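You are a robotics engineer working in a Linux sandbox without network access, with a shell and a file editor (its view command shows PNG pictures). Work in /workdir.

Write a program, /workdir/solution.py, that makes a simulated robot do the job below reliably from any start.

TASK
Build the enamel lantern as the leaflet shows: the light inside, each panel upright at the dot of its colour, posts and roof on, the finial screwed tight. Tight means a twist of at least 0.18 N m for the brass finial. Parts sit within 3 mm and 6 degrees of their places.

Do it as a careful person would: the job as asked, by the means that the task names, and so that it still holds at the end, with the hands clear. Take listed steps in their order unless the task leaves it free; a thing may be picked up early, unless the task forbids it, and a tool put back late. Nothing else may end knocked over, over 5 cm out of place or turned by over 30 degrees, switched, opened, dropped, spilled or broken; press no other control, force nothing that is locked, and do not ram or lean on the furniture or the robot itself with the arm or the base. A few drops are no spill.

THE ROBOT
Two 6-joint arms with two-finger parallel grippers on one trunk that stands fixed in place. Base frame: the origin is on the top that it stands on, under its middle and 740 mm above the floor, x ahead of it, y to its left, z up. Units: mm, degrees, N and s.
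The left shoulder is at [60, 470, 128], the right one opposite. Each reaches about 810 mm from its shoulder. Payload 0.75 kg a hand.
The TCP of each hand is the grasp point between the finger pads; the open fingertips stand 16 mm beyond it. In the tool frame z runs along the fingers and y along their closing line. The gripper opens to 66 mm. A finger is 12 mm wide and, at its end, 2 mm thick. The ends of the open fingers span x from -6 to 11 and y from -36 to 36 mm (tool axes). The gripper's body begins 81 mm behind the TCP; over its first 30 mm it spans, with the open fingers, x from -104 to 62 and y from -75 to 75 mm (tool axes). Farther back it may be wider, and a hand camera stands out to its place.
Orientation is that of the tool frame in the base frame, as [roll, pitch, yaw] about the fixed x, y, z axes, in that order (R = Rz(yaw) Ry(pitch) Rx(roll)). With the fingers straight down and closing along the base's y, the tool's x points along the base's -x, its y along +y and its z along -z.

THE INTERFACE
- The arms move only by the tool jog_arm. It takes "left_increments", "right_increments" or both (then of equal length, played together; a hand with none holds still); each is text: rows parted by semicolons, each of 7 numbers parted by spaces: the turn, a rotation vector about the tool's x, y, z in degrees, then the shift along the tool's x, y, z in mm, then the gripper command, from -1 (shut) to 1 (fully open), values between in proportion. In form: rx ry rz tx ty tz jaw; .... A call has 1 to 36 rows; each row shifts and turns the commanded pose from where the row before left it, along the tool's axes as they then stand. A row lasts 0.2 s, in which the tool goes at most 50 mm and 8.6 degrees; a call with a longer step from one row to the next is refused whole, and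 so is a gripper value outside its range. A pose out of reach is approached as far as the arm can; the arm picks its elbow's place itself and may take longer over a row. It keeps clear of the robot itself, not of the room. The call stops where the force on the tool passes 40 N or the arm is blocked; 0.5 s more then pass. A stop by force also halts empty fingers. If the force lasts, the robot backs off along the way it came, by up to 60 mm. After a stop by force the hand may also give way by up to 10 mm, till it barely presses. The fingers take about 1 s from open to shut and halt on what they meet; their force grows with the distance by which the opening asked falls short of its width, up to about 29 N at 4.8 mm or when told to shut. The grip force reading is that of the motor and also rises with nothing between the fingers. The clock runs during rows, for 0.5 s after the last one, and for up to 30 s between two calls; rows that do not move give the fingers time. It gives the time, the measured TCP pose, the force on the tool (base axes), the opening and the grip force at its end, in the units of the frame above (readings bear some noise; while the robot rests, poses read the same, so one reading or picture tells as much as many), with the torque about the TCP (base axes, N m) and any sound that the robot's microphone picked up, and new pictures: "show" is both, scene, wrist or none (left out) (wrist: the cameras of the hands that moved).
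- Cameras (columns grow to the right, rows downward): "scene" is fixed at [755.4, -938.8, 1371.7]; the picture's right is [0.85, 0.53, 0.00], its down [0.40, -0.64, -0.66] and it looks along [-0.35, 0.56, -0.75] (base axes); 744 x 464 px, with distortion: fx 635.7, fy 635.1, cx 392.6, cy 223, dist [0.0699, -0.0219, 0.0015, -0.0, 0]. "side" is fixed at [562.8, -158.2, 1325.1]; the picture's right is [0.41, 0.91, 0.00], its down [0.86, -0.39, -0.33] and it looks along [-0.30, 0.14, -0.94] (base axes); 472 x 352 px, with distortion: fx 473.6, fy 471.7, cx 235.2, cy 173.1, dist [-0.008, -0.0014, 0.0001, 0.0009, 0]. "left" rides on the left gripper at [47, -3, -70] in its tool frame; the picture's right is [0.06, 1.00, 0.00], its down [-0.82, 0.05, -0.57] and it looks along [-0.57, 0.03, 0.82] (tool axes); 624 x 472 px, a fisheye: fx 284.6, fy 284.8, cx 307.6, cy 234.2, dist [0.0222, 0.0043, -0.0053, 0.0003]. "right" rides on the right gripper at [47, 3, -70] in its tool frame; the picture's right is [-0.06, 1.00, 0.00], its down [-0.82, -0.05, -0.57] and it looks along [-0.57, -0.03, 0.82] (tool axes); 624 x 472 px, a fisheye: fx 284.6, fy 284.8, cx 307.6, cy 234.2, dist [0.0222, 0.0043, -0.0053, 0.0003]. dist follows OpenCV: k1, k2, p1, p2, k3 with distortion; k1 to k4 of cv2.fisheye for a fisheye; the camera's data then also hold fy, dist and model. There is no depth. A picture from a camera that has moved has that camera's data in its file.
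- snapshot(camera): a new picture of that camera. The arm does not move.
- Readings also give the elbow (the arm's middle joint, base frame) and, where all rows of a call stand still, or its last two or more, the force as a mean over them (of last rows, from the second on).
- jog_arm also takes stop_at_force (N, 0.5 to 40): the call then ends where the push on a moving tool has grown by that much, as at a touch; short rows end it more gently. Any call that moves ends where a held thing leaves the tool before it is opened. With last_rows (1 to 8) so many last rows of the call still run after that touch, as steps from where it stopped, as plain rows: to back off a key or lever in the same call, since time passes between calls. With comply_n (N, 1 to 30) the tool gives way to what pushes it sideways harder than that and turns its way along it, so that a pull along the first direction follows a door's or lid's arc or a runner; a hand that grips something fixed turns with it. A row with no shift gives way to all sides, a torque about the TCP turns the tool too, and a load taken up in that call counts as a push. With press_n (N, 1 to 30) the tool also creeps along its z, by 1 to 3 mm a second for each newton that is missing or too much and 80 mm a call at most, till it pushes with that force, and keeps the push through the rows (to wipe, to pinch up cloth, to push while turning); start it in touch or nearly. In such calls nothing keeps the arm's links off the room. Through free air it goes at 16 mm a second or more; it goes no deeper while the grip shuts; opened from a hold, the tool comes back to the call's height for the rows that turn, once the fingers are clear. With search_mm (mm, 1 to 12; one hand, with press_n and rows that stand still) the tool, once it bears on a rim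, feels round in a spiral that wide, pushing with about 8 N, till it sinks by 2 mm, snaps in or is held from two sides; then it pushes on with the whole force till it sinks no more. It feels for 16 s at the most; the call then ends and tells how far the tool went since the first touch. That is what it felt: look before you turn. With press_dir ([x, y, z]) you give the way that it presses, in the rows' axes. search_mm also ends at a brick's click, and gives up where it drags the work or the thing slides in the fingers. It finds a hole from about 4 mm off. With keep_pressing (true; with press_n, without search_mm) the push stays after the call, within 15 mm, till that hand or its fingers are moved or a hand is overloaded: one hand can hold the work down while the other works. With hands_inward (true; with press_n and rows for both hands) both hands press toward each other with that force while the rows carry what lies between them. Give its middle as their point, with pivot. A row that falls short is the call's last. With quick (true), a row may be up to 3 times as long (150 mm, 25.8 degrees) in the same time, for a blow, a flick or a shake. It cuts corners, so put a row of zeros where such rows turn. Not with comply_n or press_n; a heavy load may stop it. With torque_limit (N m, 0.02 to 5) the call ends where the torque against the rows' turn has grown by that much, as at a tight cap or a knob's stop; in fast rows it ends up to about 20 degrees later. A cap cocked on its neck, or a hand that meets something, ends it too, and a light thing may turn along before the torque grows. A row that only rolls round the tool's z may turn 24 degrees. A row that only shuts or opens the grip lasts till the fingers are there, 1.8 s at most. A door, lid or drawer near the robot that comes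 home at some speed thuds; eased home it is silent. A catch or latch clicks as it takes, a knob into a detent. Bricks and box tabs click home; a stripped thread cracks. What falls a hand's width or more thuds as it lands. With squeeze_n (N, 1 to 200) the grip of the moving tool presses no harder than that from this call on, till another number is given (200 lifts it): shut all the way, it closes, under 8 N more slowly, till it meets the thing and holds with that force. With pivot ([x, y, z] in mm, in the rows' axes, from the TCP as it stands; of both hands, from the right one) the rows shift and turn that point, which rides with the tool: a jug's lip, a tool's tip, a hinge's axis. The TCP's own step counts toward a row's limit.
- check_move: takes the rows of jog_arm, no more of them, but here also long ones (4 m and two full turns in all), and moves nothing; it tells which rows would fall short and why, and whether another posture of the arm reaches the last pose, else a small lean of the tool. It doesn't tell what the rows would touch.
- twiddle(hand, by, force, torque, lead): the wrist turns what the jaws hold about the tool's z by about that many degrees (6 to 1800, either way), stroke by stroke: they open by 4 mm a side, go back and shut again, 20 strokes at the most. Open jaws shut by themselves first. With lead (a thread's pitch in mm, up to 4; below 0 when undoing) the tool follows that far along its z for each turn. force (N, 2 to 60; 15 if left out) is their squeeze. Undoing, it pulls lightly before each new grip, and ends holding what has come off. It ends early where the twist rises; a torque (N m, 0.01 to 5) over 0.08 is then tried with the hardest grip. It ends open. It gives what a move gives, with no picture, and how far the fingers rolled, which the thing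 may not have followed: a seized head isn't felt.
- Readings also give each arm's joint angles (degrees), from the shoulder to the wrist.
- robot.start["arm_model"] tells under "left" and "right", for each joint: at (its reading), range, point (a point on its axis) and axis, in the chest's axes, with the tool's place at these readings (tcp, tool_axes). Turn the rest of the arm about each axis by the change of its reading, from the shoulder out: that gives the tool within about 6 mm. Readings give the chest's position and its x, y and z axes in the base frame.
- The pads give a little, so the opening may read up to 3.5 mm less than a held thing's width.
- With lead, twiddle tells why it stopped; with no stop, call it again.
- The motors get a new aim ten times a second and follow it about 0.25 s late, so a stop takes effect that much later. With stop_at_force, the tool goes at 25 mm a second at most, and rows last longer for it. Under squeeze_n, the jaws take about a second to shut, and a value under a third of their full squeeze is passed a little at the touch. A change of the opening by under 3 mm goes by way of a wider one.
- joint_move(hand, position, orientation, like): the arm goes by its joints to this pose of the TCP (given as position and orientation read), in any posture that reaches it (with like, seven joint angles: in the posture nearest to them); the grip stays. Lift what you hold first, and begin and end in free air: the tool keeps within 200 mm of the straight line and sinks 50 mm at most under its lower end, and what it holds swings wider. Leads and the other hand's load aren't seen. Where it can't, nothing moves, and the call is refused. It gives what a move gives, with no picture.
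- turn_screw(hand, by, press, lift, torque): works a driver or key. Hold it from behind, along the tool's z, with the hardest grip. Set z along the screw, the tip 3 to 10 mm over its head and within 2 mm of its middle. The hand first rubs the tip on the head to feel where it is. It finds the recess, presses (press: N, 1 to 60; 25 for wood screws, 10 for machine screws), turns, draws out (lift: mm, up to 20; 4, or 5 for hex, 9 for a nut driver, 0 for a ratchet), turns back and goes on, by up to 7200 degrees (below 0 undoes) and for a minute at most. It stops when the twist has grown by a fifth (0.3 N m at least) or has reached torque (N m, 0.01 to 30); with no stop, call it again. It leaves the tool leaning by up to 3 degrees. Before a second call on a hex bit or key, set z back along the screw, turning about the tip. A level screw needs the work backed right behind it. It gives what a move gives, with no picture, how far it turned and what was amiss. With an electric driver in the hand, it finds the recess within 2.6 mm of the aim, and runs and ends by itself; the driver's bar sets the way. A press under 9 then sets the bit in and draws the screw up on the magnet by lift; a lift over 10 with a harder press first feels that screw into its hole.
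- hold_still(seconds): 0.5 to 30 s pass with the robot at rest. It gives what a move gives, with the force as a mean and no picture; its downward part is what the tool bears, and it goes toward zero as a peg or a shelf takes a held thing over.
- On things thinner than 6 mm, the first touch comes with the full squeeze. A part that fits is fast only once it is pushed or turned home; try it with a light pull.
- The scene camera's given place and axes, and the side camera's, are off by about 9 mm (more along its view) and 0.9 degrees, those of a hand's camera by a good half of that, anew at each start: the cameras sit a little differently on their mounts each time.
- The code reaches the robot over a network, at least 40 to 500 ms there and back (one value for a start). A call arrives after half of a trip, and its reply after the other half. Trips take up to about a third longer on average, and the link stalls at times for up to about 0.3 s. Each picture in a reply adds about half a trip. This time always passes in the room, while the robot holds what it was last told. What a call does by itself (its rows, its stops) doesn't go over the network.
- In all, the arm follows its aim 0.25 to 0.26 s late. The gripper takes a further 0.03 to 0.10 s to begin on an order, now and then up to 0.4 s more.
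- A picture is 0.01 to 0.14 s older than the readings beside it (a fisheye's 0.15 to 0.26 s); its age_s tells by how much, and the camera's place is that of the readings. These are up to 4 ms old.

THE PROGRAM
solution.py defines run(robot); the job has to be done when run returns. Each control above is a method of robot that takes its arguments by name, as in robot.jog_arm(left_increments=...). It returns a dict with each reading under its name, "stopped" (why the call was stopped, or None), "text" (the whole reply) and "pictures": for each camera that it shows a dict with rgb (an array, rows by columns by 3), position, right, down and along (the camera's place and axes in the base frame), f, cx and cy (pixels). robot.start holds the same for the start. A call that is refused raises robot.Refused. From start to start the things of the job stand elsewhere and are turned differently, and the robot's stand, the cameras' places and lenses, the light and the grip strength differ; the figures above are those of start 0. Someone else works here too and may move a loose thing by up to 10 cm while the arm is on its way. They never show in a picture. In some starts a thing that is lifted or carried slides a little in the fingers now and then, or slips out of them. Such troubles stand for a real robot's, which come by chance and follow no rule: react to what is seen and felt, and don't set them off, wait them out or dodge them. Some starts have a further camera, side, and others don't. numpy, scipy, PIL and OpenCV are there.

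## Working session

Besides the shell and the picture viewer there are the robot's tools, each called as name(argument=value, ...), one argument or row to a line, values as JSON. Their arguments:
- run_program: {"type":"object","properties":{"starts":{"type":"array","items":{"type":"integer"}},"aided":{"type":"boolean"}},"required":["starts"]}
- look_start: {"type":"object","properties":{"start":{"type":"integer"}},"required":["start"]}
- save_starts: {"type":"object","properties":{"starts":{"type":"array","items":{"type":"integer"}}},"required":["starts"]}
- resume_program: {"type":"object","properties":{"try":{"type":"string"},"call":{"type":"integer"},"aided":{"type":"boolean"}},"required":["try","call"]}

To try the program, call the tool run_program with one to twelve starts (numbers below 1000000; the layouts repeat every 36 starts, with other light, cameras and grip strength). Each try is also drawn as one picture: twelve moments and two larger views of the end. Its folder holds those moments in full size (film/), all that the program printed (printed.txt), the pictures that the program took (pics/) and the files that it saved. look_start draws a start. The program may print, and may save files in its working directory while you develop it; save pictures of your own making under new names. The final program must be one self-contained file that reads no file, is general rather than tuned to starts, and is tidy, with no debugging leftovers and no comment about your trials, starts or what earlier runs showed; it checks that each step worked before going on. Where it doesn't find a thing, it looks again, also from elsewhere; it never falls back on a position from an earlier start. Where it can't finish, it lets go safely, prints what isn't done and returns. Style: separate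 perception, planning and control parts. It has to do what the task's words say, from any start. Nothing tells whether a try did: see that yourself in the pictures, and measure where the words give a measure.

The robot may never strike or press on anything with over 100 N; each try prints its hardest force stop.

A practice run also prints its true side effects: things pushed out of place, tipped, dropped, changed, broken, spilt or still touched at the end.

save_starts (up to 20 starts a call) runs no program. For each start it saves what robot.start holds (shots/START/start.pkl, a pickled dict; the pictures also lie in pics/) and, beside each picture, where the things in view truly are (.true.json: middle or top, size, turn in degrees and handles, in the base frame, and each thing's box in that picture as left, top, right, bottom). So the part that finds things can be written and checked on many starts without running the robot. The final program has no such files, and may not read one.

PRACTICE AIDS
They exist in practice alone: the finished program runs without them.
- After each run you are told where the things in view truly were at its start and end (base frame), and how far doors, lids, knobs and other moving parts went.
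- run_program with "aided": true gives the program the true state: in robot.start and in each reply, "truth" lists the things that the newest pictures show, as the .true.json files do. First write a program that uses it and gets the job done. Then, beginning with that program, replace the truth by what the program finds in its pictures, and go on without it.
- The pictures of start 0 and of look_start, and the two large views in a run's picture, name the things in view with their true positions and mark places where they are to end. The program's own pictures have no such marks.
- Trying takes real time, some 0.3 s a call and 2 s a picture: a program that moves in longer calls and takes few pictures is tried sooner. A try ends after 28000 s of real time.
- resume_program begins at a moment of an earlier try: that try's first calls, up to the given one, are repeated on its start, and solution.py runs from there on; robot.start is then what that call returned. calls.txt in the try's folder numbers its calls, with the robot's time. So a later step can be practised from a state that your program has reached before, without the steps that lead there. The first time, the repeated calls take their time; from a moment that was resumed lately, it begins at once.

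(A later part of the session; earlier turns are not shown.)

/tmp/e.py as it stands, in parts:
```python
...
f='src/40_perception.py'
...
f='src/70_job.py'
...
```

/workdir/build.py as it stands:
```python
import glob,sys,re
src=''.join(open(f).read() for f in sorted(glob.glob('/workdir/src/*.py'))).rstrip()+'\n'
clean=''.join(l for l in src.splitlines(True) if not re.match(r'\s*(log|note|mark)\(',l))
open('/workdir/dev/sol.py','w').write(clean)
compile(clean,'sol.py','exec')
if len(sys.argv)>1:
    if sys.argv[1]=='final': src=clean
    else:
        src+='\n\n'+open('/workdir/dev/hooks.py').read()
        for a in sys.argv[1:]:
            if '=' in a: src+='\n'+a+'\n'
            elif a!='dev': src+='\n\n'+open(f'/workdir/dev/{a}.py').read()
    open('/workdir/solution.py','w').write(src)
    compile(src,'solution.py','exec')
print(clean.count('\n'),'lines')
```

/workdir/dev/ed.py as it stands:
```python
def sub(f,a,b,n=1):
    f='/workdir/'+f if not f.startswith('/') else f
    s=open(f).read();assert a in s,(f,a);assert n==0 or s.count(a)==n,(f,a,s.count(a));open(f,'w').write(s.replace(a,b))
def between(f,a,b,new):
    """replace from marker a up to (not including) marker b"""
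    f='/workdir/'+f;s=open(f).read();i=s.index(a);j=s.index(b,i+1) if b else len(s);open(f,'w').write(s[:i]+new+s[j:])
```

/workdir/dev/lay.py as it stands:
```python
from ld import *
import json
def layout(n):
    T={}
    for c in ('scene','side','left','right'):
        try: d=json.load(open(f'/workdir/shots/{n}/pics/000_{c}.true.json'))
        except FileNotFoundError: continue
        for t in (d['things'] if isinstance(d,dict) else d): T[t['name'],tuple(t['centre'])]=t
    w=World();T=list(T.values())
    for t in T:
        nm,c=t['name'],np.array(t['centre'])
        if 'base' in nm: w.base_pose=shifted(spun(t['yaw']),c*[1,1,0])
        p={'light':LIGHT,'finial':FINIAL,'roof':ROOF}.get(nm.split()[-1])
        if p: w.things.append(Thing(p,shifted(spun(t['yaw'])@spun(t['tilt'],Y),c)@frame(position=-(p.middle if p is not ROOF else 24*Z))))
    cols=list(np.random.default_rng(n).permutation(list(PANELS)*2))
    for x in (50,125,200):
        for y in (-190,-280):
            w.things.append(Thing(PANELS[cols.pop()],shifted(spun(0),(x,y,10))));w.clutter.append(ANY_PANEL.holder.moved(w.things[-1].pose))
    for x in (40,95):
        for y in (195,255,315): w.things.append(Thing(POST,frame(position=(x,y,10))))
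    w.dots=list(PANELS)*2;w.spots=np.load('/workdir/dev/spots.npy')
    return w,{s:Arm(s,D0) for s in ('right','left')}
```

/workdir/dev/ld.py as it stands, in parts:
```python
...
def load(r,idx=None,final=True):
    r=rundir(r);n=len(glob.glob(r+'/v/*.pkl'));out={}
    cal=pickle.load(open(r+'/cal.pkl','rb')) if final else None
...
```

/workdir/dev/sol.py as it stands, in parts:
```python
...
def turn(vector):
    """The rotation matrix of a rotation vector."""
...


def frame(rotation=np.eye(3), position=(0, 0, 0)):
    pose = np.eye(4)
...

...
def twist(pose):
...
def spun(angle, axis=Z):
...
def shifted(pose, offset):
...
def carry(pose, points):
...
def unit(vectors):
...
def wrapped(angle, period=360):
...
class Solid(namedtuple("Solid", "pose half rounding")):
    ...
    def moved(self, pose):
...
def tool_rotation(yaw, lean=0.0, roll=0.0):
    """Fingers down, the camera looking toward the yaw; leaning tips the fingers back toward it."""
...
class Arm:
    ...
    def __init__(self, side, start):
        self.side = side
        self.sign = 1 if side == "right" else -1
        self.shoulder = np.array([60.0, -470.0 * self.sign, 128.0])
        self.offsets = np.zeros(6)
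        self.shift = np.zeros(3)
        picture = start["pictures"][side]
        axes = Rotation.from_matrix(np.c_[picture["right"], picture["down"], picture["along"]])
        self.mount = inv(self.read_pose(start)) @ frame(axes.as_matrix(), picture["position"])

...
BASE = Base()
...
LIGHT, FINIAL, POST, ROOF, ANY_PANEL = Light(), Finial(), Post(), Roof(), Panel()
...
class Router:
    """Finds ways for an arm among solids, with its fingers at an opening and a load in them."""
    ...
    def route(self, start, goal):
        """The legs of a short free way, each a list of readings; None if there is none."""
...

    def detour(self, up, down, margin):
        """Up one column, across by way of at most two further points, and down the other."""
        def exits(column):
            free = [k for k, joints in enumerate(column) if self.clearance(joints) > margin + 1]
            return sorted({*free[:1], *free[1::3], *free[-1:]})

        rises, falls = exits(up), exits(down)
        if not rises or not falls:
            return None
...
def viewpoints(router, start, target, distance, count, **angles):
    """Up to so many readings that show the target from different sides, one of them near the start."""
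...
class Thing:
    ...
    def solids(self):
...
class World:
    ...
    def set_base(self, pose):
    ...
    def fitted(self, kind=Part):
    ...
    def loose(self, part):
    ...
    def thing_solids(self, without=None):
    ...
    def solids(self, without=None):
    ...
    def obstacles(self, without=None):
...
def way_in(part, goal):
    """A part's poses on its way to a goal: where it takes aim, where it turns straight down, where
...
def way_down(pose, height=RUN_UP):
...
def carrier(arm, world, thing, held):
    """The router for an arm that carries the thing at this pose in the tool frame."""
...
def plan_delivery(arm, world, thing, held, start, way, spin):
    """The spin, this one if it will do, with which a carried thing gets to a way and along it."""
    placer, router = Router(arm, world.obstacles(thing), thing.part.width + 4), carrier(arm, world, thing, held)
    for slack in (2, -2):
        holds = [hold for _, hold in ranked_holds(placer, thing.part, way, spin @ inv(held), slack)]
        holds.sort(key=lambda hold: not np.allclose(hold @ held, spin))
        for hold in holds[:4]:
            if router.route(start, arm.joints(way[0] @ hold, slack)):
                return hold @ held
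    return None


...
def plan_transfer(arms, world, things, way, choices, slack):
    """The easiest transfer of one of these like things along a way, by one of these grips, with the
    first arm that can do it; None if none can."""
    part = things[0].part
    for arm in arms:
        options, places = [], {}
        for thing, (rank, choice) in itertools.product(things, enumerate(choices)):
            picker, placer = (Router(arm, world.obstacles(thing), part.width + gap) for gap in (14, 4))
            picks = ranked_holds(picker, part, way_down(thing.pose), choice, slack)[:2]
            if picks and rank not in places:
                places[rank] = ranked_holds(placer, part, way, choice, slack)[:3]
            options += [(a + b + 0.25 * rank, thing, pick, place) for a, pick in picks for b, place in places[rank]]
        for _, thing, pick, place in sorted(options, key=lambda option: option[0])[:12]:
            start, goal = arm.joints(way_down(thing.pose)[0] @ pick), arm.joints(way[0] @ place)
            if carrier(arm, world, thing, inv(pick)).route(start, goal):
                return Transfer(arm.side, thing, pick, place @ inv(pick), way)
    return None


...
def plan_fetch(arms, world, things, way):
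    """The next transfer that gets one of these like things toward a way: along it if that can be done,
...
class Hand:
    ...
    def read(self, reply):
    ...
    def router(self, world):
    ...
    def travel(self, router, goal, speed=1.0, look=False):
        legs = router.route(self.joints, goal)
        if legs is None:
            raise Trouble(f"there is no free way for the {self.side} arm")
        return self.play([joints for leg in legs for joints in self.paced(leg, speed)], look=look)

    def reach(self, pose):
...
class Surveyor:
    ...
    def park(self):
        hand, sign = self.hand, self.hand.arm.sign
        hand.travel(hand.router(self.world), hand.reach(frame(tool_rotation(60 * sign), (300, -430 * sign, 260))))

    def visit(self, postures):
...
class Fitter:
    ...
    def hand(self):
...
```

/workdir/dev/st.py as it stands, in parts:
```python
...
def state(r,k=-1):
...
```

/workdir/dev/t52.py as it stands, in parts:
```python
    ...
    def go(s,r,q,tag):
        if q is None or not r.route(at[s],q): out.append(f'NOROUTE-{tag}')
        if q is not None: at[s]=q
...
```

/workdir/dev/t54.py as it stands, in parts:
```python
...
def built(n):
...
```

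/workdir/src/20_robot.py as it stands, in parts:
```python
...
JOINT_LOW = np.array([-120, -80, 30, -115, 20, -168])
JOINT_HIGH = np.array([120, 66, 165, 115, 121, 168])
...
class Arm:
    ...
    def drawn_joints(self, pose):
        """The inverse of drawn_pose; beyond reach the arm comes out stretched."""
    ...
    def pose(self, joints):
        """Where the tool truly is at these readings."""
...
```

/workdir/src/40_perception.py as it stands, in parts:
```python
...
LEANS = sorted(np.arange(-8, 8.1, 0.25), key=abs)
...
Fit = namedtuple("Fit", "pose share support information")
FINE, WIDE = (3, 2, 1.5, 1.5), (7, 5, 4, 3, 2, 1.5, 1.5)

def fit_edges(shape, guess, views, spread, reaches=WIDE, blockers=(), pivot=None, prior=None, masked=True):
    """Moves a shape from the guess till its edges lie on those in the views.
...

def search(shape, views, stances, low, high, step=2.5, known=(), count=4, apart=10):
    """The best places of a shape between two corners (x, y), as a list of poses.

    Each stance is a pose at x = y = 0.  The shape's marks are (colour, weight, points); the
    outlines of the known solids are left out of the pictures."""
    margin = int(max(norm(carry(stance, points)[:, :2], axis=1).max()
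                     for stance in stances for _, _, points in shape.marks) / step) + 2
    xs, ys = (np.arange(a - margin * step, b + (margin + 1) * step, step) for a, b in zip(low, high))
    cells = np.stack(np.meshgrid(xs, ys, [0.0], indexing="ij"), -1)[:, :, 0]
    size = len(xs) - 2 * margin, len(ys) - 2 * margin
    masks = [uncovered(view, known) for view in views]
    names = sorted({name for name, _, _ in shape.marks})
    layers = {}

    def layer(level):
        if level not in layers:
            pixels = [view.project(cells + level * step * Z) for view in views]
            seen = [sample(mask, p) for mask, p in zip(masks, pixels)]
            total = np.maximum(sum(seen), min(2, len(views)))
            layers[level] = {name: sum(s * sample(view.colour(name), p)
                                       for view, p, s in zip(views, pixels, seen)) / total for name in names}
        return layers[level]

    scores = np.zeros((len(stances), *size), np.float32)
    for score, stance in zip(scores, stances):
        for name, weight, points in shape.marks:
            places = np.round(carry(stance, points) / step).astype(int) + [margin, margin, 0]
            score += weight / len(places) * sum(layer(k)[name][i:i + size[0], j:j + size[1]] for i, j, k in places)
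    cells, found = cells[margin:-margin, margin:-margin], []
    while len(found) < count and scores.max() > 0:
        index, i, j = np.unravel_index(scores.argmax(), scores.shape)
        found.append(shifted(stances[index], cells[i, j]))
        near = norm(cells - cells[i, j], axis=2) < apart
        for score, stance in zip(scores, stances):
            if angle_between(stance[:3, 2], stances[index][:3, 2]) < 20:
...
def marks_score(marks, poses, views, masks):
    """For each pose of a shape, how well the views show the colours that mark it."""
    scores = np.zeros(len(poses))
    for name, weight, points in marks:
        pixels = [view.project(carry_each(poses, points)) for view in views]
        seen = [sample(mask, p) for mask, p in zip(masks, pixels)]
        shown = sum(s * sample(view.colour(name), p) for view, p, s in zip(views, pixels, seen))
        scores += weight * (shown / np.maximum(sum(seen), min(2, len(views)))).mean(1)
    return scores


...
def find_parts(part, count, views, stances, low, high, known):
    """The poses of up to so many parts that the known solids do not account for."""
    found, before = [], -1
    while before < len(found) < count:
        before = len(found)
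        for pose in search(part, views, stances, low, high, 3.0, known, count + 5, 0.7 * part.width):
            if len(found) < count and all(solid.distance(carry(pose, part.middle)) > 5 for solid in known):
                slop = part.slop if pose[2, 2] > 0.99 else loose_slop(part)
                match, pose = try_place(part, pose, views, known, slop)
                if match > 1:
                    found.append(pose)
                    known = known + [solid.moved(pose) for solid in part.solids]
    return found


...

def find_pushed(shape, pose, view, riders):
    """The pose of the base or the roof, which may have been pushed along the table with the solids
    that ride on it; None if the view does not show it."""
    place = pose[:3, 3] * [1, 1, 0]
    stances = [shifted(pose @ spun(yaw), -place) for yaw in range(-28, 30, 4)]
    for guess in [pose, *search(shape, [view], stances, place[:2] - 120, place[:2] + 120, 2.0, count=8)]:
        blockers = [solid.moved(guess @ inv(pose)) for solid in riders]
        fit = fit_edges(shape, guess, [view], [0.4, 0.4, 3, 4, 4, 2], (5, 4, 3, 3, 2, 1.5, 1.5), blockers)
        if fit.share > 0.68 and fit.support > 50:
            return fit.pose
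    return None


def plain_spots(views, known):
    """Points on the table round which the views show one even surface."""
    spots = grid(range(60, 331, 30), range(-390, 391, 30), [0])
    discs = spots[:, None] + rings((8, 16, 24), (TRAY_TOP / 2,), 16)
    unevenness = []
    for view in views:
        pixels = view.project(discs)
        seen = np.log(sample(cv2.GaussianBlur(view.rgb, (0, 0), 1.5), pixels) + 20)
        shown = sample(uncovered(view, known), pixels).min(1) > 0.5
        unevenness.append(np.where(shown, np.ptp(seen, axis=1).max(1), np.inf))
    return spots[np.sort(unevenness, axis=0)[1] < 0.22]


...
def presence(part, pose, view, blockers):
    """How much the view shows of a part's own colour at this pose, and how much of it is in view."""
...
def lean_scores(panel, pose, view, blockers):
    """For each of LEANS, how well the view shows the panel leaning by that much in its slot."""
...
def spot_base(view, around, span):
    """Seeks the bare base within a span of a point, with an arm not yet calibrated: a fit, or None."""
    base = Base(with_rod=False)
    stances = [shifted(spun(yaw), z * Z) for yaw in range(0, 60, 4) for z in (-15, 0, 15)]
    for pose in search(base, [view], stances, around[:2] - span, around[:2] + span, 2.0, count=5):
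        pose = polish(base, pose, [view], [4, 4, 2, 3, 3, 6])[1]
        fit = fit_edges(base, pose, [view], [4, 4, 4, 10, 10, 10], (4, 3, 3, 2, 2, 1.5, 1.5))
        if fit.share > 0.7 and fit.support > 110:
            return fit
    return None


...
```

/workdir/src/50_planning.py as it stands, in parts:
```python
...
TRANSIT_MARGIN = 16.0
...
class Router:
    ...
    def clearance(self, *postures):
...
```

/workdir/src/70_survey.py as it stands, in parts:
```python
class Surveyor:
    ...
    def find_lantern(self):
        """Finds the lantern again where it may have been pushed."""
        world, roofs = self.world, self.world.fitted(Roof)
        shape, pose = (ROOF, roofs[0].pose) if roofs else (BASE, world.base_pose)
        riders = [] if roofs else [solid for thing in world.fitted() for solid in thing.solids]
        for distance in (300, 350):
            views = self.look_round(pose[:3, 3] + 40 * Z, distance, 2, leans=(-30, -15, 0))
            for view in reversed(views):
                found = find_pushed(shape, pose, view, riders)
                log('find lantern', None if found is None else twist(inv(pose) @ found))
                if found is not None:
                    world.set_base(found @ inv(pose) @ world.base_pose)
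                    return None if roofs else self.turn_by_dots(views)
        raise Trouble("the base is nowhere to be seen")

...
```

```bash
cd /workdir/dev; cat > e1.py <<'E'
from ed import *
between('src/20_robot.py','    def any_joints','def ball_row','''    def joints(self, pose, spare=0.0):
        """The readings at which the tool truly has this pose; None where that is out of range."""
        joints = self.drawn_joints(shifted(pose, -self.shift)) - self.offsets
        joints[5] = wrapped(joints[5])
        if np.all(joints >= JOINT_LOW + spare) and np.all(joints <= JOINT_HIGH - spare):
            return joints
        return None

    def stretched_joints(self, pose, spare):
        """The same, with the fingers tipped away from the shoulder as little as it takes to get there."""
        axis = unit(np.cross(pose[:3, 3] - self.shoulder, Z))
        for angle in range(0, 31, 2):
            joints = self.joints(frame(turn(angle * axis) @ pose[:3, :3], pose[:3, 3]), spare)
            if joints is not None:
                return joints
        return None


''')
between('src/50_planning.py','        """The readings on the way up from here','            column.append','''        """The readings on the way straight up from here, as far as that is free."""
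        column, least = [joints], min(self.clearance(joints) - 2.5, TRANSIT_MARGIN)
        for height in range(12, 300, 12):
            above = self.arm.stretched_joints(shifted(self.arm.pose(joints), height * Z), spare=-4)
            if above is None or abs(above - column[-1]).max() > 15 or self.clearance(above) < least:
                break
''')
E
python3 e1.py; cd ..; python3 build.py; cd dev; python3 t55.py | grep -v '^\[' | cut -c1-200; (timeout 500 python3 t52.py 3 0 4 6 16 20 22 24 26 28 30 > o1.txt 2>&1 & timeout 500 python3 t52.py 32 35 5 7 1 9 19 21 27 29 2 > o2.txt 2>&1; wait); cat o1.txt o2.txt | sort -n | cut -c1-220
```

```text
2353 lines
0 [  68.28   36.01   37.23    0.    106.76 -115.72] 15 [np.float64(9.8), np.float64(9.8), np.float64(12.9), np.float64(21.8), np.float64(32.2), np.float64(43.0), np.float64(50.0), np.float64(50.0), np
0 17 liR50 teR8 yeR8 blR10 blR8 yeR8 teR8 poL25 poL25 poL25 poL25 poL35 poL35 roL15 fiR0 (-160, 160)
1 19 liR50 teR15 yeR10 blR0 blR8 yeR8 teR10 poL25 poL25 poL25 poL25 poL35 poL35 roL0 fiR42* fiL0 (-160, 160)
2 19 liR50 teR20 yeR15 blR0 blR8 yeR8 teR10 poL25 poL25 poL25 poL25 poL35 poL35 roL15 fiR0* fiL0 (-160, 160)
3 29 liR50 teR10 yeR0 blR0 blR0 yeR8 teR10 poL25 poL25 poL25 poL25 poL35 poL35 roL15 fiR125* fiR42* fiR0 (-160, 160)
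4 16 liR50 teR8 yeR10 blR8 blR8 yeR8 teR8 poL35 poL25 poL25 poL25 poL35 poL35 roL15 fiR0 (-160, 160)
5 21 liR50 teR0 yeR0 blR8 blR10 yeR8 teR10 poL25 poL25 poL15 poL25 poL35 poL35 roL15 fiR58* NOROUTE-pick fiR0 (-160, 160)
6 18 liR50 blR10 teR0 yeR10 yeR8 teR8 blR10 poL25 poL25 poL25 poL25 poL35 poL35 roL15 fiR0 (-160, 160)
7 20 liR50 teR10 yeR10 blR0 blR10 yeR8 teR10 poL25 poL25 poL25 poL25 poL35 poL35 roL0 fiR42* fiR0 (-160, 160)
9 19 liR50 teR20 yeR15 blR15 blR8 yeR8 teR10 poL25 poL25 poL25 poL25 poL35 poL35 roL15 fiR25* fiL0 (-160, 160)
16 26 liR90* liR50 blR10 teR10 yeR0 yeR8 teR8 blR10 poL25 poL25 poL25 poL25 poL35 poL35 roL15 fiR0 (-160, 160)
19 22 liR50 teR10 yeR10 blR0 blR10 yeR8 teR10 poL25 poL25 poL0 poL25 poL35 poL35 roL0 fiR42* fiR0 (-160, 160)
20 18 liR50 blR0 teR8 yeR0 yeR8 teR8 blR10 poL35 poL25 poL25 poL25 poL35 poL35 roL15 fiR25* fiR0 (-160, 160)
21 22 liR50 teR0 yeR0 blR8 blR10 yeR8 teR10 poL25 poL25 poL0 poL25 poL35 poL35 roL15 fiR0 (-80, 160)
22 19 liR50 teR15 yeR8 blR0 blR8 yeR8 teR10 poL25 poL25 poL25 poL25 poL25 poL35 roL15 fiR0* fiL0 (-160, 160)
24 19 liR50 teR20 yeR15 blR10 blR8 yeR8 teR10 poL25 poL25 poL25 poL25 poL25 poL35 roL15 fiR0* fiL0 (-160, 160)
26 22 liR45 teR10 yeR0 blR8 blR10 yeR8 teR10 poL25 poL25 poL15 poL25 poL35 poL35 roL15 fiR25* fiR0 (-160, 160)
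27 21 liR45 teR0 yeR0 blR8 blR10 yeR8 teR10 poL25 poL25 poL15 poL25 poL35 poL35 roL15 fiR0 (-160, 160)
28 27 liR90* liR50 teR0 yeR0 blR8 blR10 yeR8 teR10 poL25 poL25 poL25 poL25 poL35 poL35 roL15 fiR0 (-160, 160)
29 19 liR50 yeR10 blR10 teR8 teR0 blR8 yeR10 poL25 poL25 poL25 poL25 poL35 poL35 roL15 fiR52* fiR0 (-160, 160)
30 20 liR50 teR20 yeR10 blR10 blR8 yeR8 teR10 poL25 poL25 poL25 poL25 poL35 poL35 roL15 fiR0* fiL0 (-160, 160)
32 37 liR50 blR0 teR8 yeR0 yeR8 teR8 blR8 poL25 poL25 poL25 poL25 poL35 poL35 roL15 fiR125* fiR42* fiR0 (-160, 160)
35 36 liR45 teR0 yeR8 blR8 blR10 yeR8 teR10 poR35 poL25 poL25 poL25 poL35 poL35 roL15 fiR90* fiR42* fiR0 (-160, 160)Traceback (most recent call last):
  File "/workdir/dev/t55.py", line 10, in <module>
    for h in (12,24,36,48): print(a.any_joints(shifted(a.pose(q),h*Z)))
                                  ^^^^^^^^^^^^
AttributeError: 'Arm' object has no attribute 'any_joints'. Did you mean: 'drawn_joints'?
```

```bash
cd /workdir/dev; cat > t55.py <<'E'
from t54 import *
def park(a): return a.joints(frame(tool_rotation(60*a.sign),(300,-430*a.sign,260)))
for n in (5,):
    w,A=built(n);f=w.loose(FINIAL)[0]
    way=way_in(FINIAL,w.base_pose@frame(position=182.4*Z))
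    p=plan_fetch(A.values(),w,[f],way);a=A[p.side]
    q=a.joints(way_down(f.pose@p.hold)[0])
    r=Router(a,w.obstacles(),40)
    c=r.column(q);print(n,q,len(c),np.array([round(r.clearance(j),1) for j in c]), r.route(q,park(a)) is not None)
    for v in viewpoints(Router(a,w.obstacles(),66),park(a),carry(w.base_pose,85*Z),240,3,leans=(0,12),rolls=(-10,0,10)): print(v,r.route(v,q) is not None)
    for v in viewpoints(Router(a,w.obstacles(),66),park(a),f.middle,185,3,leans=(-25,0,20),rolls=(-25,0,25)): print(v,r.route(v,q) is not None)
E
python3 t55.py
```

```text
5 [ 59.1   42.35  66.19 -19.27 100.85 -59.88] 1 [12.7] True
[ 66.95  27.14  50.98   6.37 109.79 -51.3 ] False
[ 81.37  28.61  47.54   0.   103.85 111.37] True
[75.01  6.83 81.14  7.08 84.96 44.82] True
[ 47.18  16.47  90.35   0.    73.18 -72.82] True
[ 55.26  47.07  43.8   -2.19 114.04  84.81] True
[ 60.47  -2.49 124.17 -20.28  38.19  44.27] True
```

```bash
cd /workdir/dev; cat > e1.py <<'E'
from ed import *
sub('src/20_robot.py','''        self.offsets = np.zeros(6)
        self.shift = np.zeros(3)
''','''        self.offsets = np.zeros(6)
        self.shift = np.zeros(3)
        self.rest = self.joints(frame(tool_rotation(60 * self.sign), (300, -430 * self.sign, 260)))
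''')
sub('src/50_planning.py','''    def detour(self, up''','''    def any_route(self, start, goal):
        """The same, by way of the arm's rest if there is no shorter one."""
        legs = self.route(start, goal)
        if legs is None:
            there, back = self.route(start, self.arm.rest), self.route(self.arm.rest, goal)
            legs = there + back if there and back else None
        return legs

    def detour(self, up''')
sub('src/50_planning.py','''            if carrier(arm, world, thing, inv(pick)).route(start, goal):
''','''            if (carrier(arm, world, thing, inv(pick)).route(start, goal)
                    and Router(arm, world.obstacles(), part.width + 14).route(arm.rest, start)):
''')
sub('src/50_planning.py','if router.route(start, arm.joints(way[0] @ hold, slack)):','if router.any_route(start, arm.joints(way[0] @ hold, slack)):')
sub('src/60_control.py','legs = router.route(self.joints, goal)','legs = router.any_route(self.joints, goal)')
sub('src/70_survey.py','''        hand, sign = self.hand, self.hand.arm.sign
        hand.travel(hand.router(self.world), hand.reach(frame(tool_rotation(60 * sign), (300, -430 * sign, 260))))
''','''        self.hand.travel(self.hand.router(self.world), self.hand.arm.rest)
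''')
sub('dev/t52.py','not r.route(','not r.any_route(')
E
python3 e1.py; cd ..; python3 build.py; cd dev; cat > undefined.py <<'E'
# poor man's pyflakes: unknown global names, unknown attributes, unused definitions
import ast,builtins,sys,re,symtable
src=open('/workdir/dev/sol.py').read();t=ast.parse(src)
top=symtable.symtable(src,'sol','exec');G={s.get_name() for s in top.get_symbols() if s.is_assigned() or s.is_imported() or s.is_namespace()}
def walk(tb):
    for s in tb.get_symbols():
        if s.is_global() and s.is_referenced() and s.get_name() not in G and not hasattr(builtins,s.get_name()): print('undefined',s.get_name(),'in',tb.get_name())
        if tb.get_type()=='function' and s.is_local() and not s.is_referenced() and not s.get_name().startswith(('_','.')) and s.get_name() not in('self','cls') and not any(s.get_name() in [x.get_name() for x in c.get_symbols()] for c in tb.get_children()): print('unused local',s.get_name(),'in',tb.get_name())
    for c in tb.get_children(): walk(c)
walk(top)
defs=set();uses={}
for n in ast.walk(t):
    if isinstance(n,(ast.FunctionDef,ast.ClassDef)): defs.add(n.name)
    if isinstance(n,ast.Attribute):
        (defs.add(n.attr) if isinstance(n.ctx,ast.Store) else uses.setdefault(n.attr,n.lineno))
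    if isinstance(n,ast.Name):
        (defs.add(n.id) if isinstance(n.ctx,ast.Store) else uses.setdefault(n.id,0))
import numpy as np,cv2,itertools
from scipy.spatial.transform import Rotation
known=set(dir(np))|set(dir(np.ndarray))|set(dir(cv2))|set(dir(itertools))|set(dir(Rotation))|set(dir(list))|set(dir(dict))|set(dir(set))|set(dir(np.linalg))|set(dir(np.random))|set(dir(np.random.Generator))
print('attrs not defined:',{a:l for a,l in uses.items() if l and a not in defs and a not in known})
print('never used:',sorted(d for d in defs if d not in uses and not d.startswith('_')))
print('long lines:',[i+1 for i,l in enumerate(src.splitlines()) if len(l)>120])
E
python3 undefined.py; ls ../runs/020_start6/v | wc -l; ls ../runs
```

```text
2362 lines
unused local opening in __init__
unused local eye in edges
unused local inner in outlines
unused local sector in __init__
unused local apothems in hexagon
unused local height in hexagon
unused local heights in rings
unused local count in rings
unused local height in grips
unused local tilt in tipped
unused local rise in tipped
unused local stances in rests
unused local face in edges
unused local h in lambda
unused local s in lambda
unused local h in lambda
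unused local h in lambda
unused local s in lambda
unused local v in lambda
unused local shape in fit_edges
unused local blockers in fit_edges
unused local masked in fit_edges
unused local moved in fit_edges
unused local known in search
unused local total in layer
unused local points in marks_score
unused local known in polish
unused local rows in deal_colours
unused local pose in shown_marks
unused local view in shown_marks
unused local blockers in shown_marks
unused local hinge in lean_scores
unused local noise in calibrate_arms
unused local moved in misses
unused local swing in straight
unused local arm in rows_needed
unused local kind in fitted
unused local part in loose
unused local without in thing_solids
unused local goal in way_in
unused local router in ranked_holds
unused local way in ranked_holds
unused local grip in ranked_holds
unused local stances in free_spots
unused local router in plan_straddle
unused local at in paced
unused local speed in travel
unused local way in run_in
unused local advance in roll
unused local start in roll
unused local router in visit
unused local router in look_over
unused local fit in sight_base
unused local arm in genexpr
unused local views in dot_shares
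unused local blockers in dot_shares
unused local pose in audit
unused local robot in __init__
attrs not defined: {'rounding': 142, '_replace': 1097, 'share': 967, 'Refused': 1639, 'jog_arm': 1638}
never used: ['FINE']
long lines: [685, 1519, 1835, 1924, 2349]
197
003_start11
004_start11
005_start11
005_start3
006_start11
006_start20
006_start3
007_start22
007_start29
007_start4
008_start25
009_start16
009_start24
009_start3
009_start7
010_start24
010_start28
010_start5
011_start0
011_start4
012_start0
012_start16
012_start6
013_start0
013_start4
013_start6
014_start6
015_start6
016_start6
017_start6
018_start6
019_start6
020_start6
021_start6
022_start6
023_start6
024_start6
025_start6
026_start6
027_start6
028_start6
```

```bash
cd /workdir/dev; sed -i 's/^FINE, WIDE = (3, 2, 1.5, 1.5), (7, 5, 4, 3, 2, 1.5, 1.5)/WIDE = (7, 5, 4, 3, 2, 1.5, 1.5)  # how far from a shape its edges are sought, round by round, in pixels/' ../src/40_perception.py; (cd ..; python3 build.py); grep -n "leans\|MARK" ../runs/020_start6/log.txt | cut -c1-200; ls ../runs/020_start6/m; cat > t56.py <<'E'
from st import *
import sys
def audit(r,mark,idx):
    w,A=state(r,mark);V=load(r,idx,final=False)[0]
    for t in w.things:
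        if not hasattr(t,'seat') or t.seat is None: t.seat=None
    panels,posts=w.fitted(Panel),w.fitted(Post);print(len(panels),len(posts))
    L=0;R=0
    for i,v in V.items():
        t0=time.time();found=find_pushed(BASE,shifted(w.base_pose@spun(17),(40,-50,0)),v,[s.moved(shifted(w.base_pose@spun(17),(40,-50,0))@inv(w.base_pose)) for t in w.fitted() for s in t.solids])
        fit=fit_edges(BASE,w.base_pose,[v],[.4,.4,1,3,3,2],(9,*WIDE),w.thing_solids());w.set_base(fit.pose)
        print(i,round(fit.share,2),round(fit.support),'pushed',None if found is None else twist(inv(fit.pose)@found),round(time.time()-t0,1))
        l=np.array([lean_scores(p.part,p.pose,v,w.solids(p)) for p in panels]);L=L+l
        print('   ',[(float(LEANS[s.argmax()]),round(float(s.max()),1)) for s in l])
        if posts: x=np.array([presence(POST,p.pose,v,w.solids(p)) for p in posts]);R=R+x;print('   ',x.T.ravel())
    print('sum',[(float(LEANS[s.argmax()]),round(float(s.max()),1)) for s in L]);print(np.array(R).T)
E
python3 - <<'E'
from t56 import *
import pickle
st=pickle.load(open('/workdir/runs/020_start6/m/286.pkl','rb'));print(st['things'][0].keys())
E
```

```text
2362 lines
1:[109 t0 v-1] MARK
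6:[112 t428 v2] leans [(320, 7.25, 2.65), (140, 0.0, 2.79), (20, 0.25, 2.45), (80, -7.0, 2.42), (200, -6.75, 3.05), (260, -3.0, 2.93)]
19:[139 t512 v9] leans [(320, -0.25, 3.32), (140, 0.25, 2.95), (20, 0.5, 3.04), (80, -7.0, 2.46), (200, 0.5, 2.48), (260, 0.25, 2.32)]
25:[148 t541 v13] leans [(320, -0.25, 3.52), (140, 0.0, 2.74), (20, 0.25, 2.76), (80, 0.0, 2.97), (200, 0.25, 2.76), (260, 0.25, 2.49)]
26:[148 t541 v13] MARK
116:[175 t709 v36] MARK
139:[187 t758 v43] MARK
161:[198 t802 v50] MARK
183:[209 t847 v57] MARK
205:[220 t890 v64] MARK
227:[231 t936 v71] MARK
231:[234 t947 v74] leans [(320, 0.0, 3.25), (140, -0.5, 3.75), (20, 7.25, 2.48), (80, 0.25, 3.06), (200, -0.0, 2.7), (260, 7.25, 2.55)]
240:[249 t994 v79] leans [(320, -0.25, 3.02), (140, -0.25, 3.5), (20, 0.25, 2.73), (80, 0.5, 2.81), (200, -0.0, 2.78), (260, 5.5, 2.27)]
246:[258 t1025 v83] leans [(320, 0.0, 3.22), (140, 0.0, 3.71), (20, 0.0, 2.78), (80, 0.5, 3.19), (200, -0.0, 2.82), (259, 0.5, 2.08)]
247:[258 t1025 v83] MARK
267:[275 t1096 v94] MARK
275:[286 t1135 v97] MARK
109.pkl
148.pkl
175.pkl
187.pkl
198.pkl
209.pkl
220.pkl
231.pkl
258.pkl
275.pkl
286.pkl
dict_keys(['part', 'pose', 'seat'])
```

```bash
cd /workdir/dev; python3 - <<'E'
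from t56 import *
audit('020_start6',148,[0,1,2])
audit('020_start6',231,[0,1,2])
audit('020_start6',231,[72,73,74])
audit('020_start6',231,[81,82,83])
E
```

```text
6 0
0 0.75 145 pushed [-0.04 -0.02  0.01  0.02  0.07 -0.11] 0.1
    [(7.25, 1.1), (-1.5, 1.2), (0.25, 0.4), (-7.5, 0.8), (7.0, 0.0), (2.75, 1.2)]
1 0.72 167 pushed [-0.   -0.02 -0.02  0.06  0.   -0.03] 0.1
    [(6.75, 0.7), (0.0, 0.2), (0.25, 1.1), (-6.25, 0.6), (6.75, 1.1), (3.5, 1.1)]
2 0.75 203 pushed [ 0.01  0.01  0.03  0.01  0.03 -0.03] 0.1
    [(7.25, 1.0), (0.0, 0.9), (-0.25, 1.0), (-7.0, 0.9), (6.5, 1.3), (3.5, 0.7)]
sum [(7.0, 2.7), (0.0, 2.0), (0.25, 2.4), (-7.25, 2.3), (6.75, 2.4), (3.0, 3.0)]
0
6 6
0 0.74 106 pushed [-0.06  0.03 -0.07 -0.01 -0.05 -0.09] 0.1
    [(7.5, 1.2), (-0.75, 1.1), (0.0, -0.0), (-7.0, 0.8), (6.75, 0.0), (2.75, 1.2)]
    [0.05 0.   0.   0.12 0.   0.   0.95 0.2  0.35 0.6  0.6  0.95]
1 0.76 115 pushed [ 0.04  0.06  0.08 -0.06  0.07  0.  ] 0.1
    [(0.0, 0.0), (0.25, 0.2), (0.25, 0.9), (-5.75, 0.5), (6.75, 1.2), (3.5, 1.1)]
    [0.   0.   0.   0.   0.   0.   0.95 0.7  0.55 0.35 0.95 0.25]
2 0.63 82 pushed [ 0.66  1.21  0.33 -2.24  1.15  3.77] 0.1
    [(8.0, 0.9), (-0.25, 0.1), (2.0, 1.0), (-5.75, 0.9), (7.25, 1.0), (3.5, 0.8)]
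    [0.   0.   0.   0.   0.   0.   0.45 0.75 0.9  0.3  0.9  0.65]
sum [(7.75, 2.0), (-0.5, 1.3), (0.75, 1.8), (-6.0, 1.9), (7.0, 2.2), (3.25, 3.1)]
[[0.05 0.   0.   0.12 0.   0.  ]
 [2.35 1.65 1.8  1.25 2.45 1.85]]
6 6
72 0.73 109 pushed None 0.2
    [(0.5, 1.2), (-1.0, 1.4), (7.0, 1.2), (0.0, 0.3), (0.0, 1.1), (-7.5, 0.4)]
    [0.48 0.44 0.95 0.29 0.59 0.   0.5  0.45 0.95 0.35 0.7  0.  ]
73 0.76 95 pushed None 0.2
    [(-1.0, 1.0), (-0.25, 1.5), (0.0, 0.0), (0.5, 1.3), (0.0, 0.0), (-6.0, 1.0)]
    [0.35 0.56 0.53 0.95 0.25 0.2  0.55 0.75 0.6  0.95 0.35 0.2 ]
74 0.79 102 pushed None 0.2
    [(0.0, 0.0), (0.0, 0.2), (7.25, 1.2), (0.5, 1.0), (-2.25, 0.6), (-6.0, 0.7)]
    [0.1  0.94 0.34 0.35 0.46 0.43 0.1  0.95 0.35 0.45 0.5  0.8 ]
sum [(0.5, 2.0), (-0.75, 2.9), (7.25, 2.4), (0.5, 2.6), (0.0, 1.7), (-7.25, 1.8)]
[[0.93 1.95 1.82 1.59 1.3  0.63]
 [1.15 2.15 1.9  1.75 1.55 1.  ]]
6 6
81 0.83 132 pushed None 0.2
    [(0.0, 1.2), (0.0, 0.2), (0.0, 1.0), (0.5, 1.2), (-0.25, 0.8), (0.75, 0.6)]
    [0.38 0.88 0.3  0.86 0.37 0.29 0.65 0.95 0.3  0.95 0.75 0.3 ]
82 0.78 108 pushed None 0.2
    [(-0.5, 1.0), (0.0, 1.5), (0.0, 0.1), (0.5, 1.2), (0.0, 0.0), (-0.75, 0.9)]
    [0.34 0.19 0.68 0.9  0.18 0.32 0.75 0.3  0.95 0.9  0.2  0.35]
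83 0.73 93 pushed None 0.2
    [(0.75, 1.1), (-1.0, 1.2), (0.25, 1.0), (0.5, 0.4), (0.25, 1.0), (-0.5, 0.3)]
    [0.44 0.44 0.95 0.27 0.54 0.   0.5  0.45 0.95 0.4  0.7  0.  ]
sum [(0.0, 3.2), (-0.75, 2.7), (0.0, 2.0), (0.5, 2.7), (0.0, 1.8), (-0.5, 1.7)]
[[1.16 1.52 1.93 2.02 1.09 0.61]
 [1.9  1.7  2.2  2.25 1.65 0.65]]
```

```bash
cd /workdir/dev; cat > e1.py <<'E'
from ed import *
between('src/40_perception.py','def find_pushed','def plain_spots','''def find_pushed(shape, pose, view, riders):
    """The pose of the base or the roof, which may have been pushed along the table with the parts
    that ride on it, each given with its pose on the shape; None if the view does not show it."""
    place = pose[:3, 3] * [1, 1, 0]
    stances = [shifted(pose @ spun(yaw), -place) for yaw in range(-28, 30, 4)]
    marks = shape.marks + [(name, weight / 4, carry(seat, points)) for part, seat in riders if part is POST
                           for name, weight, points in part.marks]
    for guess in [pose, *search(marks, [view], stances, place[:2] - 120, place[:2] + 120, 2.0, count=8)]:
        blockers = [solid.moved(guess @ seat) for part, seat in riders for solid in part.solids]
        fit = fit_edges(shape, guess, [view], [0.4, 0.4, 3, 4, 4, 2], (5, 4, 3, 3, 2, 1.5, 1.5), blockers)
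        if fit.share > 0.66 and fit.support > 50:
            return fit.pose
    return None


''')
f='src/40_perception.py'
sub(f,'def search(shape, views','def search(marks, views')
sub(f,'''    """The best places of a shape between two corners (x, y), as a list of poses.

    Each stance is a pose at x = y = 0.  The shape's marks are (colour, weight, points); the
    outlines of the known solids are left out of the pictures."""''','''    """The best places for a shape's marks between two corners (x, y), as a list of poses.

    Each stance is a pose at x = y = 0.  The outlines of the known solids are left out of the pictures."""''')
sub(f,'for stance in stances for _, _, points in shape.marks) / step','for stance in stances for _, _, points in marks) / step')
sub(f,'sorted({name for name, _, _ in shape.marks})','sorted({name for name, _, _ in marks})')
sub(f,'''        for name, weight, points in shape.marks:
            places''','''        for name, weight, points in marks:
            places''')
sub(f,'search(part, views','search(part.marks, views',2)
sub(f,'search(base, [view]','search(base.marks, [view]')
sub('src/70_survey.py','riders = [] if roofs else [solid for thing in world.fitted() for solid in thing.solids]','riders = [] if roofs else [(thing.part, thing.seat) for thing in world.fitted()]')
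sub('dev/t56.py',"[s.moved(shifted(w.base_pose@spun(17),(40,-50,0))@inv(w.base_pose)) for t in w.fitted() for s in t.solids]","[(t.part,t.seat) for t in w.fitted()]")
E
python3 e1.py; (cd ..; python3 build.py); python3 - <<'E' | grep pushed
from t56 import *
audit('020_start6',148,[0,1,2])
audit('020_start6',231,[72,73,74])
audit('020_start6',231,[81,82,83])
E
sed -n 84,100p ../src/30_kit.py | head -5; sed -n 1,400p ../runs/028_start6/log.txt | cut -c1-160 | tail -30
```

```text
2363 lines
0 0.75 145 pushed [-0.04 -0.02  0.01  0.02  0.07 -0.11] 0.1
1 0.72 167 pushed [-0.   -0.02 -0.02  0.06  0.   -0.03] 0.1
2 0.75 203 pushed [ 0.01  0.01  0.03  0.01  0.03 -0.03] 0.1
72 0.73 109 pushed [ 0.77  0.19  0.11 -0.49  1.37  1.91] 0.1
73 0.76 95 pushed [-0.05  0.06  0.02 -0.01  0.16  0.05] 0.1
74 0.79 102 pushed [-0.05 -0.03  0.09  0.07 -0.1   0.  ] 0.2
81 0.83 132 pushed [-0.03  0.    0.02  0.04 -0.06  0.02] 0.1
82 0.78 108 pushed [ 0.03 -0.01  0.05 -0.13 -0.3  -0.06] 0.2
83 0.73 93 pushed [ 0.11  0.04  0.02 -0.14  0.33  0.36] 0.2
                Edges.line((79.7, -40, self.PLATE), (79.7, 40, self.PLATE), X, ANY, 12)]
        side += [Edges.line((x, -20, self.RAIL_TOP), (x, 20, self.RAIL_TOP), way * X, BRIGHT, 10)
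                 for x, way in ((50.77, -1), (53.56, 1), (60.74, -1), (63.56, 1))]
        corner = [Edges.circle((self.PIN, 0, self.RAIL_TOP), 8.04, BRIGHT, 20),
                  Edges.circle((self.PIN, 0, self.PIN_TOP), 2.15, BRIGHT, 8)]
[351 t1396 v4] more [  0.17   1.23 195.18] 155 25.9 32.5 [-1.3, 2.66, -0.81] [-0.13, 0.09, 0.25] None (222.0, 13.0, 94.0, -10.0) (221.0, 14.0, 152.0, -135.0) (2
[351 t1396 v4]      see [ 3.36  0.12 19.46] 0.54 [ -2.4   -1.1  175.73]
[352 t1399 v5] more [  0.31   1.09 195.18] 147 25.9 32.3 [-4.41, 8.67, -1.39] [-0.24, -0.15, 0.29] None (221.0, 13.0, 94.0, -10.0) (221.0, 13.0, 151.0, -135.0) 
[352 t1399 v5]      see [ 3.42  0.05 19.52] 0.55 [ -2.56  -0.93 175.67]
[353 t1402 v6] more [  0.53   0.73 195.26] 139 25.9 33.3 [-5.36, 9.88, 0.29] [-0.05, -0.19, 0.29] None (221.0, 13.0, 94.0, -10.0) (221.0, 13.0, 151.0, -135.0) (
[353 t1402 v6]      see [ 3.45 -0.01 19.65] 0.52 [ -2.55  -0.79 175.61]
[354 t1405 v7] more [  0.75   0.5  195.07] 131 26.0 32.9 [-5.6, 9.0, 0.02] [-0.18, -0.05, 0.36] None (222.0, 13.0, 94.0, -10.0) (221.0, 13.0, 151.0, -135.0) (22
[354 t1405 v7]      see [ 3.7  -0.09 19.71] 0.52 [ -2.76  -0.71 175.36]
[355 t1408 v8] more [  1.96   0.42 195.38] 123 26.0 32.7 [-4.36, 6.03, 0.07] [-0.09, -0.12, 0.27] None (222.0, 13.0, 94.0, -10.0) (221.0, 13.0, 151.0, -135.0) (
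[355 t1408 v8]      see [ 4.55 -0.1  19.77] 0.56 [ -2.57  -0.39 175.62]
[356 t1411 v9] more [  1.32  -0.21 195.36] 115 25.7 32.6 [-1.91, -0.57, 4.63] [0.1, 0.24, 0.14] None (222.0, 13.0, 94.0, -10.0) (221.0, 13.0, 151.0, -135.0) (22
[356 t1411 v9]      see [ 3.88 -0.1  19.83] 0.49 [ -2.58  -0.36 175.53]
[357 t1414 v10] more [  2.46  -0.65 195.06] 107 25.5 33.2 [-3.85, 6.07, -0.2] [-0.1, -0.16, 0.21] None (222.0, 13.0, 94.0, -10.0) (221.0, 13.0, 151.0, -135.0) (
[357 t1414 v10]      see [ 4.98 -0.11 19.71] 0.52 [ -2.54  -0.12 175.36]
[358 t1417 v11] more [  2.6   -1.37 195.19] 99 25.5 32.7 [-4.64, 7.27, 0.12] [-0.06, -0.09, 0.38] None (222.0, 13.0, 94.0, -10.0) (221.0, 13.0, 151.0, -135.0) (
[358 t1417 v11]      see [ 5.39 -0.12 19.68] 0.55 [ -2.77  -0.13 175.54]
[359 t1420 v12] more [  2.54  -2.   195.17] 92 25.6 32.6 [-2.94, 2.56, 2.06] [0.19, 0.06, 0.48] None (222.0, 13.0, 94.0, -10.0) (221.0, 13.0, 151.0, -135.0) (22
[359 t1420 v12]      see [ 5.44 -0.09 19.63] 0.6 [ -2.63   0.01 175.57]
[360 t1423 v13] more [  3.11  -2.86 195.15] 83 25.8 33.4 [-0.95, -1.46, 5.68] [0.23, 0.05, 0.35] None (222.0, 13.0, 94.0, -11.0) (221.0, 13.0, 151.0, -135.0) (2
[360 t1423 v13]      see [ 6.16 -0.15 19.74] 0.59 [ -2.33   0.22 175.43]
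[361 t1426 v14] more [  3.89  -4.49 194.96] 75 26.3 32.4 [-4.62, 10.11, -0.13] [-0.19, -0.02, 0.34] None (222.0, 13.0, 94.0, -11.0) (221.0, 13.0, 151.0, -135.0)
[361 t1426 v14]      see [ 7.76 -0.09 19.51] 0.63 [ -2.32   0.27 175.48]
[363 t1430 v15] back [  3.82  -5.7  194.07] 160 46.1 0.0 [-1.96, 4.55, -1.2] [-0.06, -0.06, -0.09] None (222.0, 13.0, 94.0, -11.0) (221.0, 13.0, 151.0, -135.0) 
[363 t1430 v15]      see [ 0.63  7.43 18.84] 0.64 [ -2.1   -1.14 175.23]
[364 t1434 v16]      see [ 2.35 -3.36 20.95] 0.64 [ -2.34  -0.93 175.32]
[365 t1439 v17]      see [ 3.68 -0.61 20.12] 0.65 [ -2.12  -0.98 175.25]
[367 t1454 v17] STOPPED the twist at the wrist rose to the torque asked for
[367 t1454 v17] twiddle [  2.86   0.36 195.26] 124 39.2 0.1 [0.61, -0.36, 0.73] [0.05, 0.09, -0.07] None
[368 t1457 v18] up [  1.77   0.01 218.18] 124 45.5 0.1 [-3.97, 11.3, -4.63] [-0.07, -0.08, 0.03] None (222.0, 13.0, 94.0, -11.0) (221.0, 13.0, 151.0, -135.0) (2
[368 t1457 v18] END real 704 cpu 3
```

```bash
cd /workdir; python3 build.py dev
```

```text
2363 lines
```

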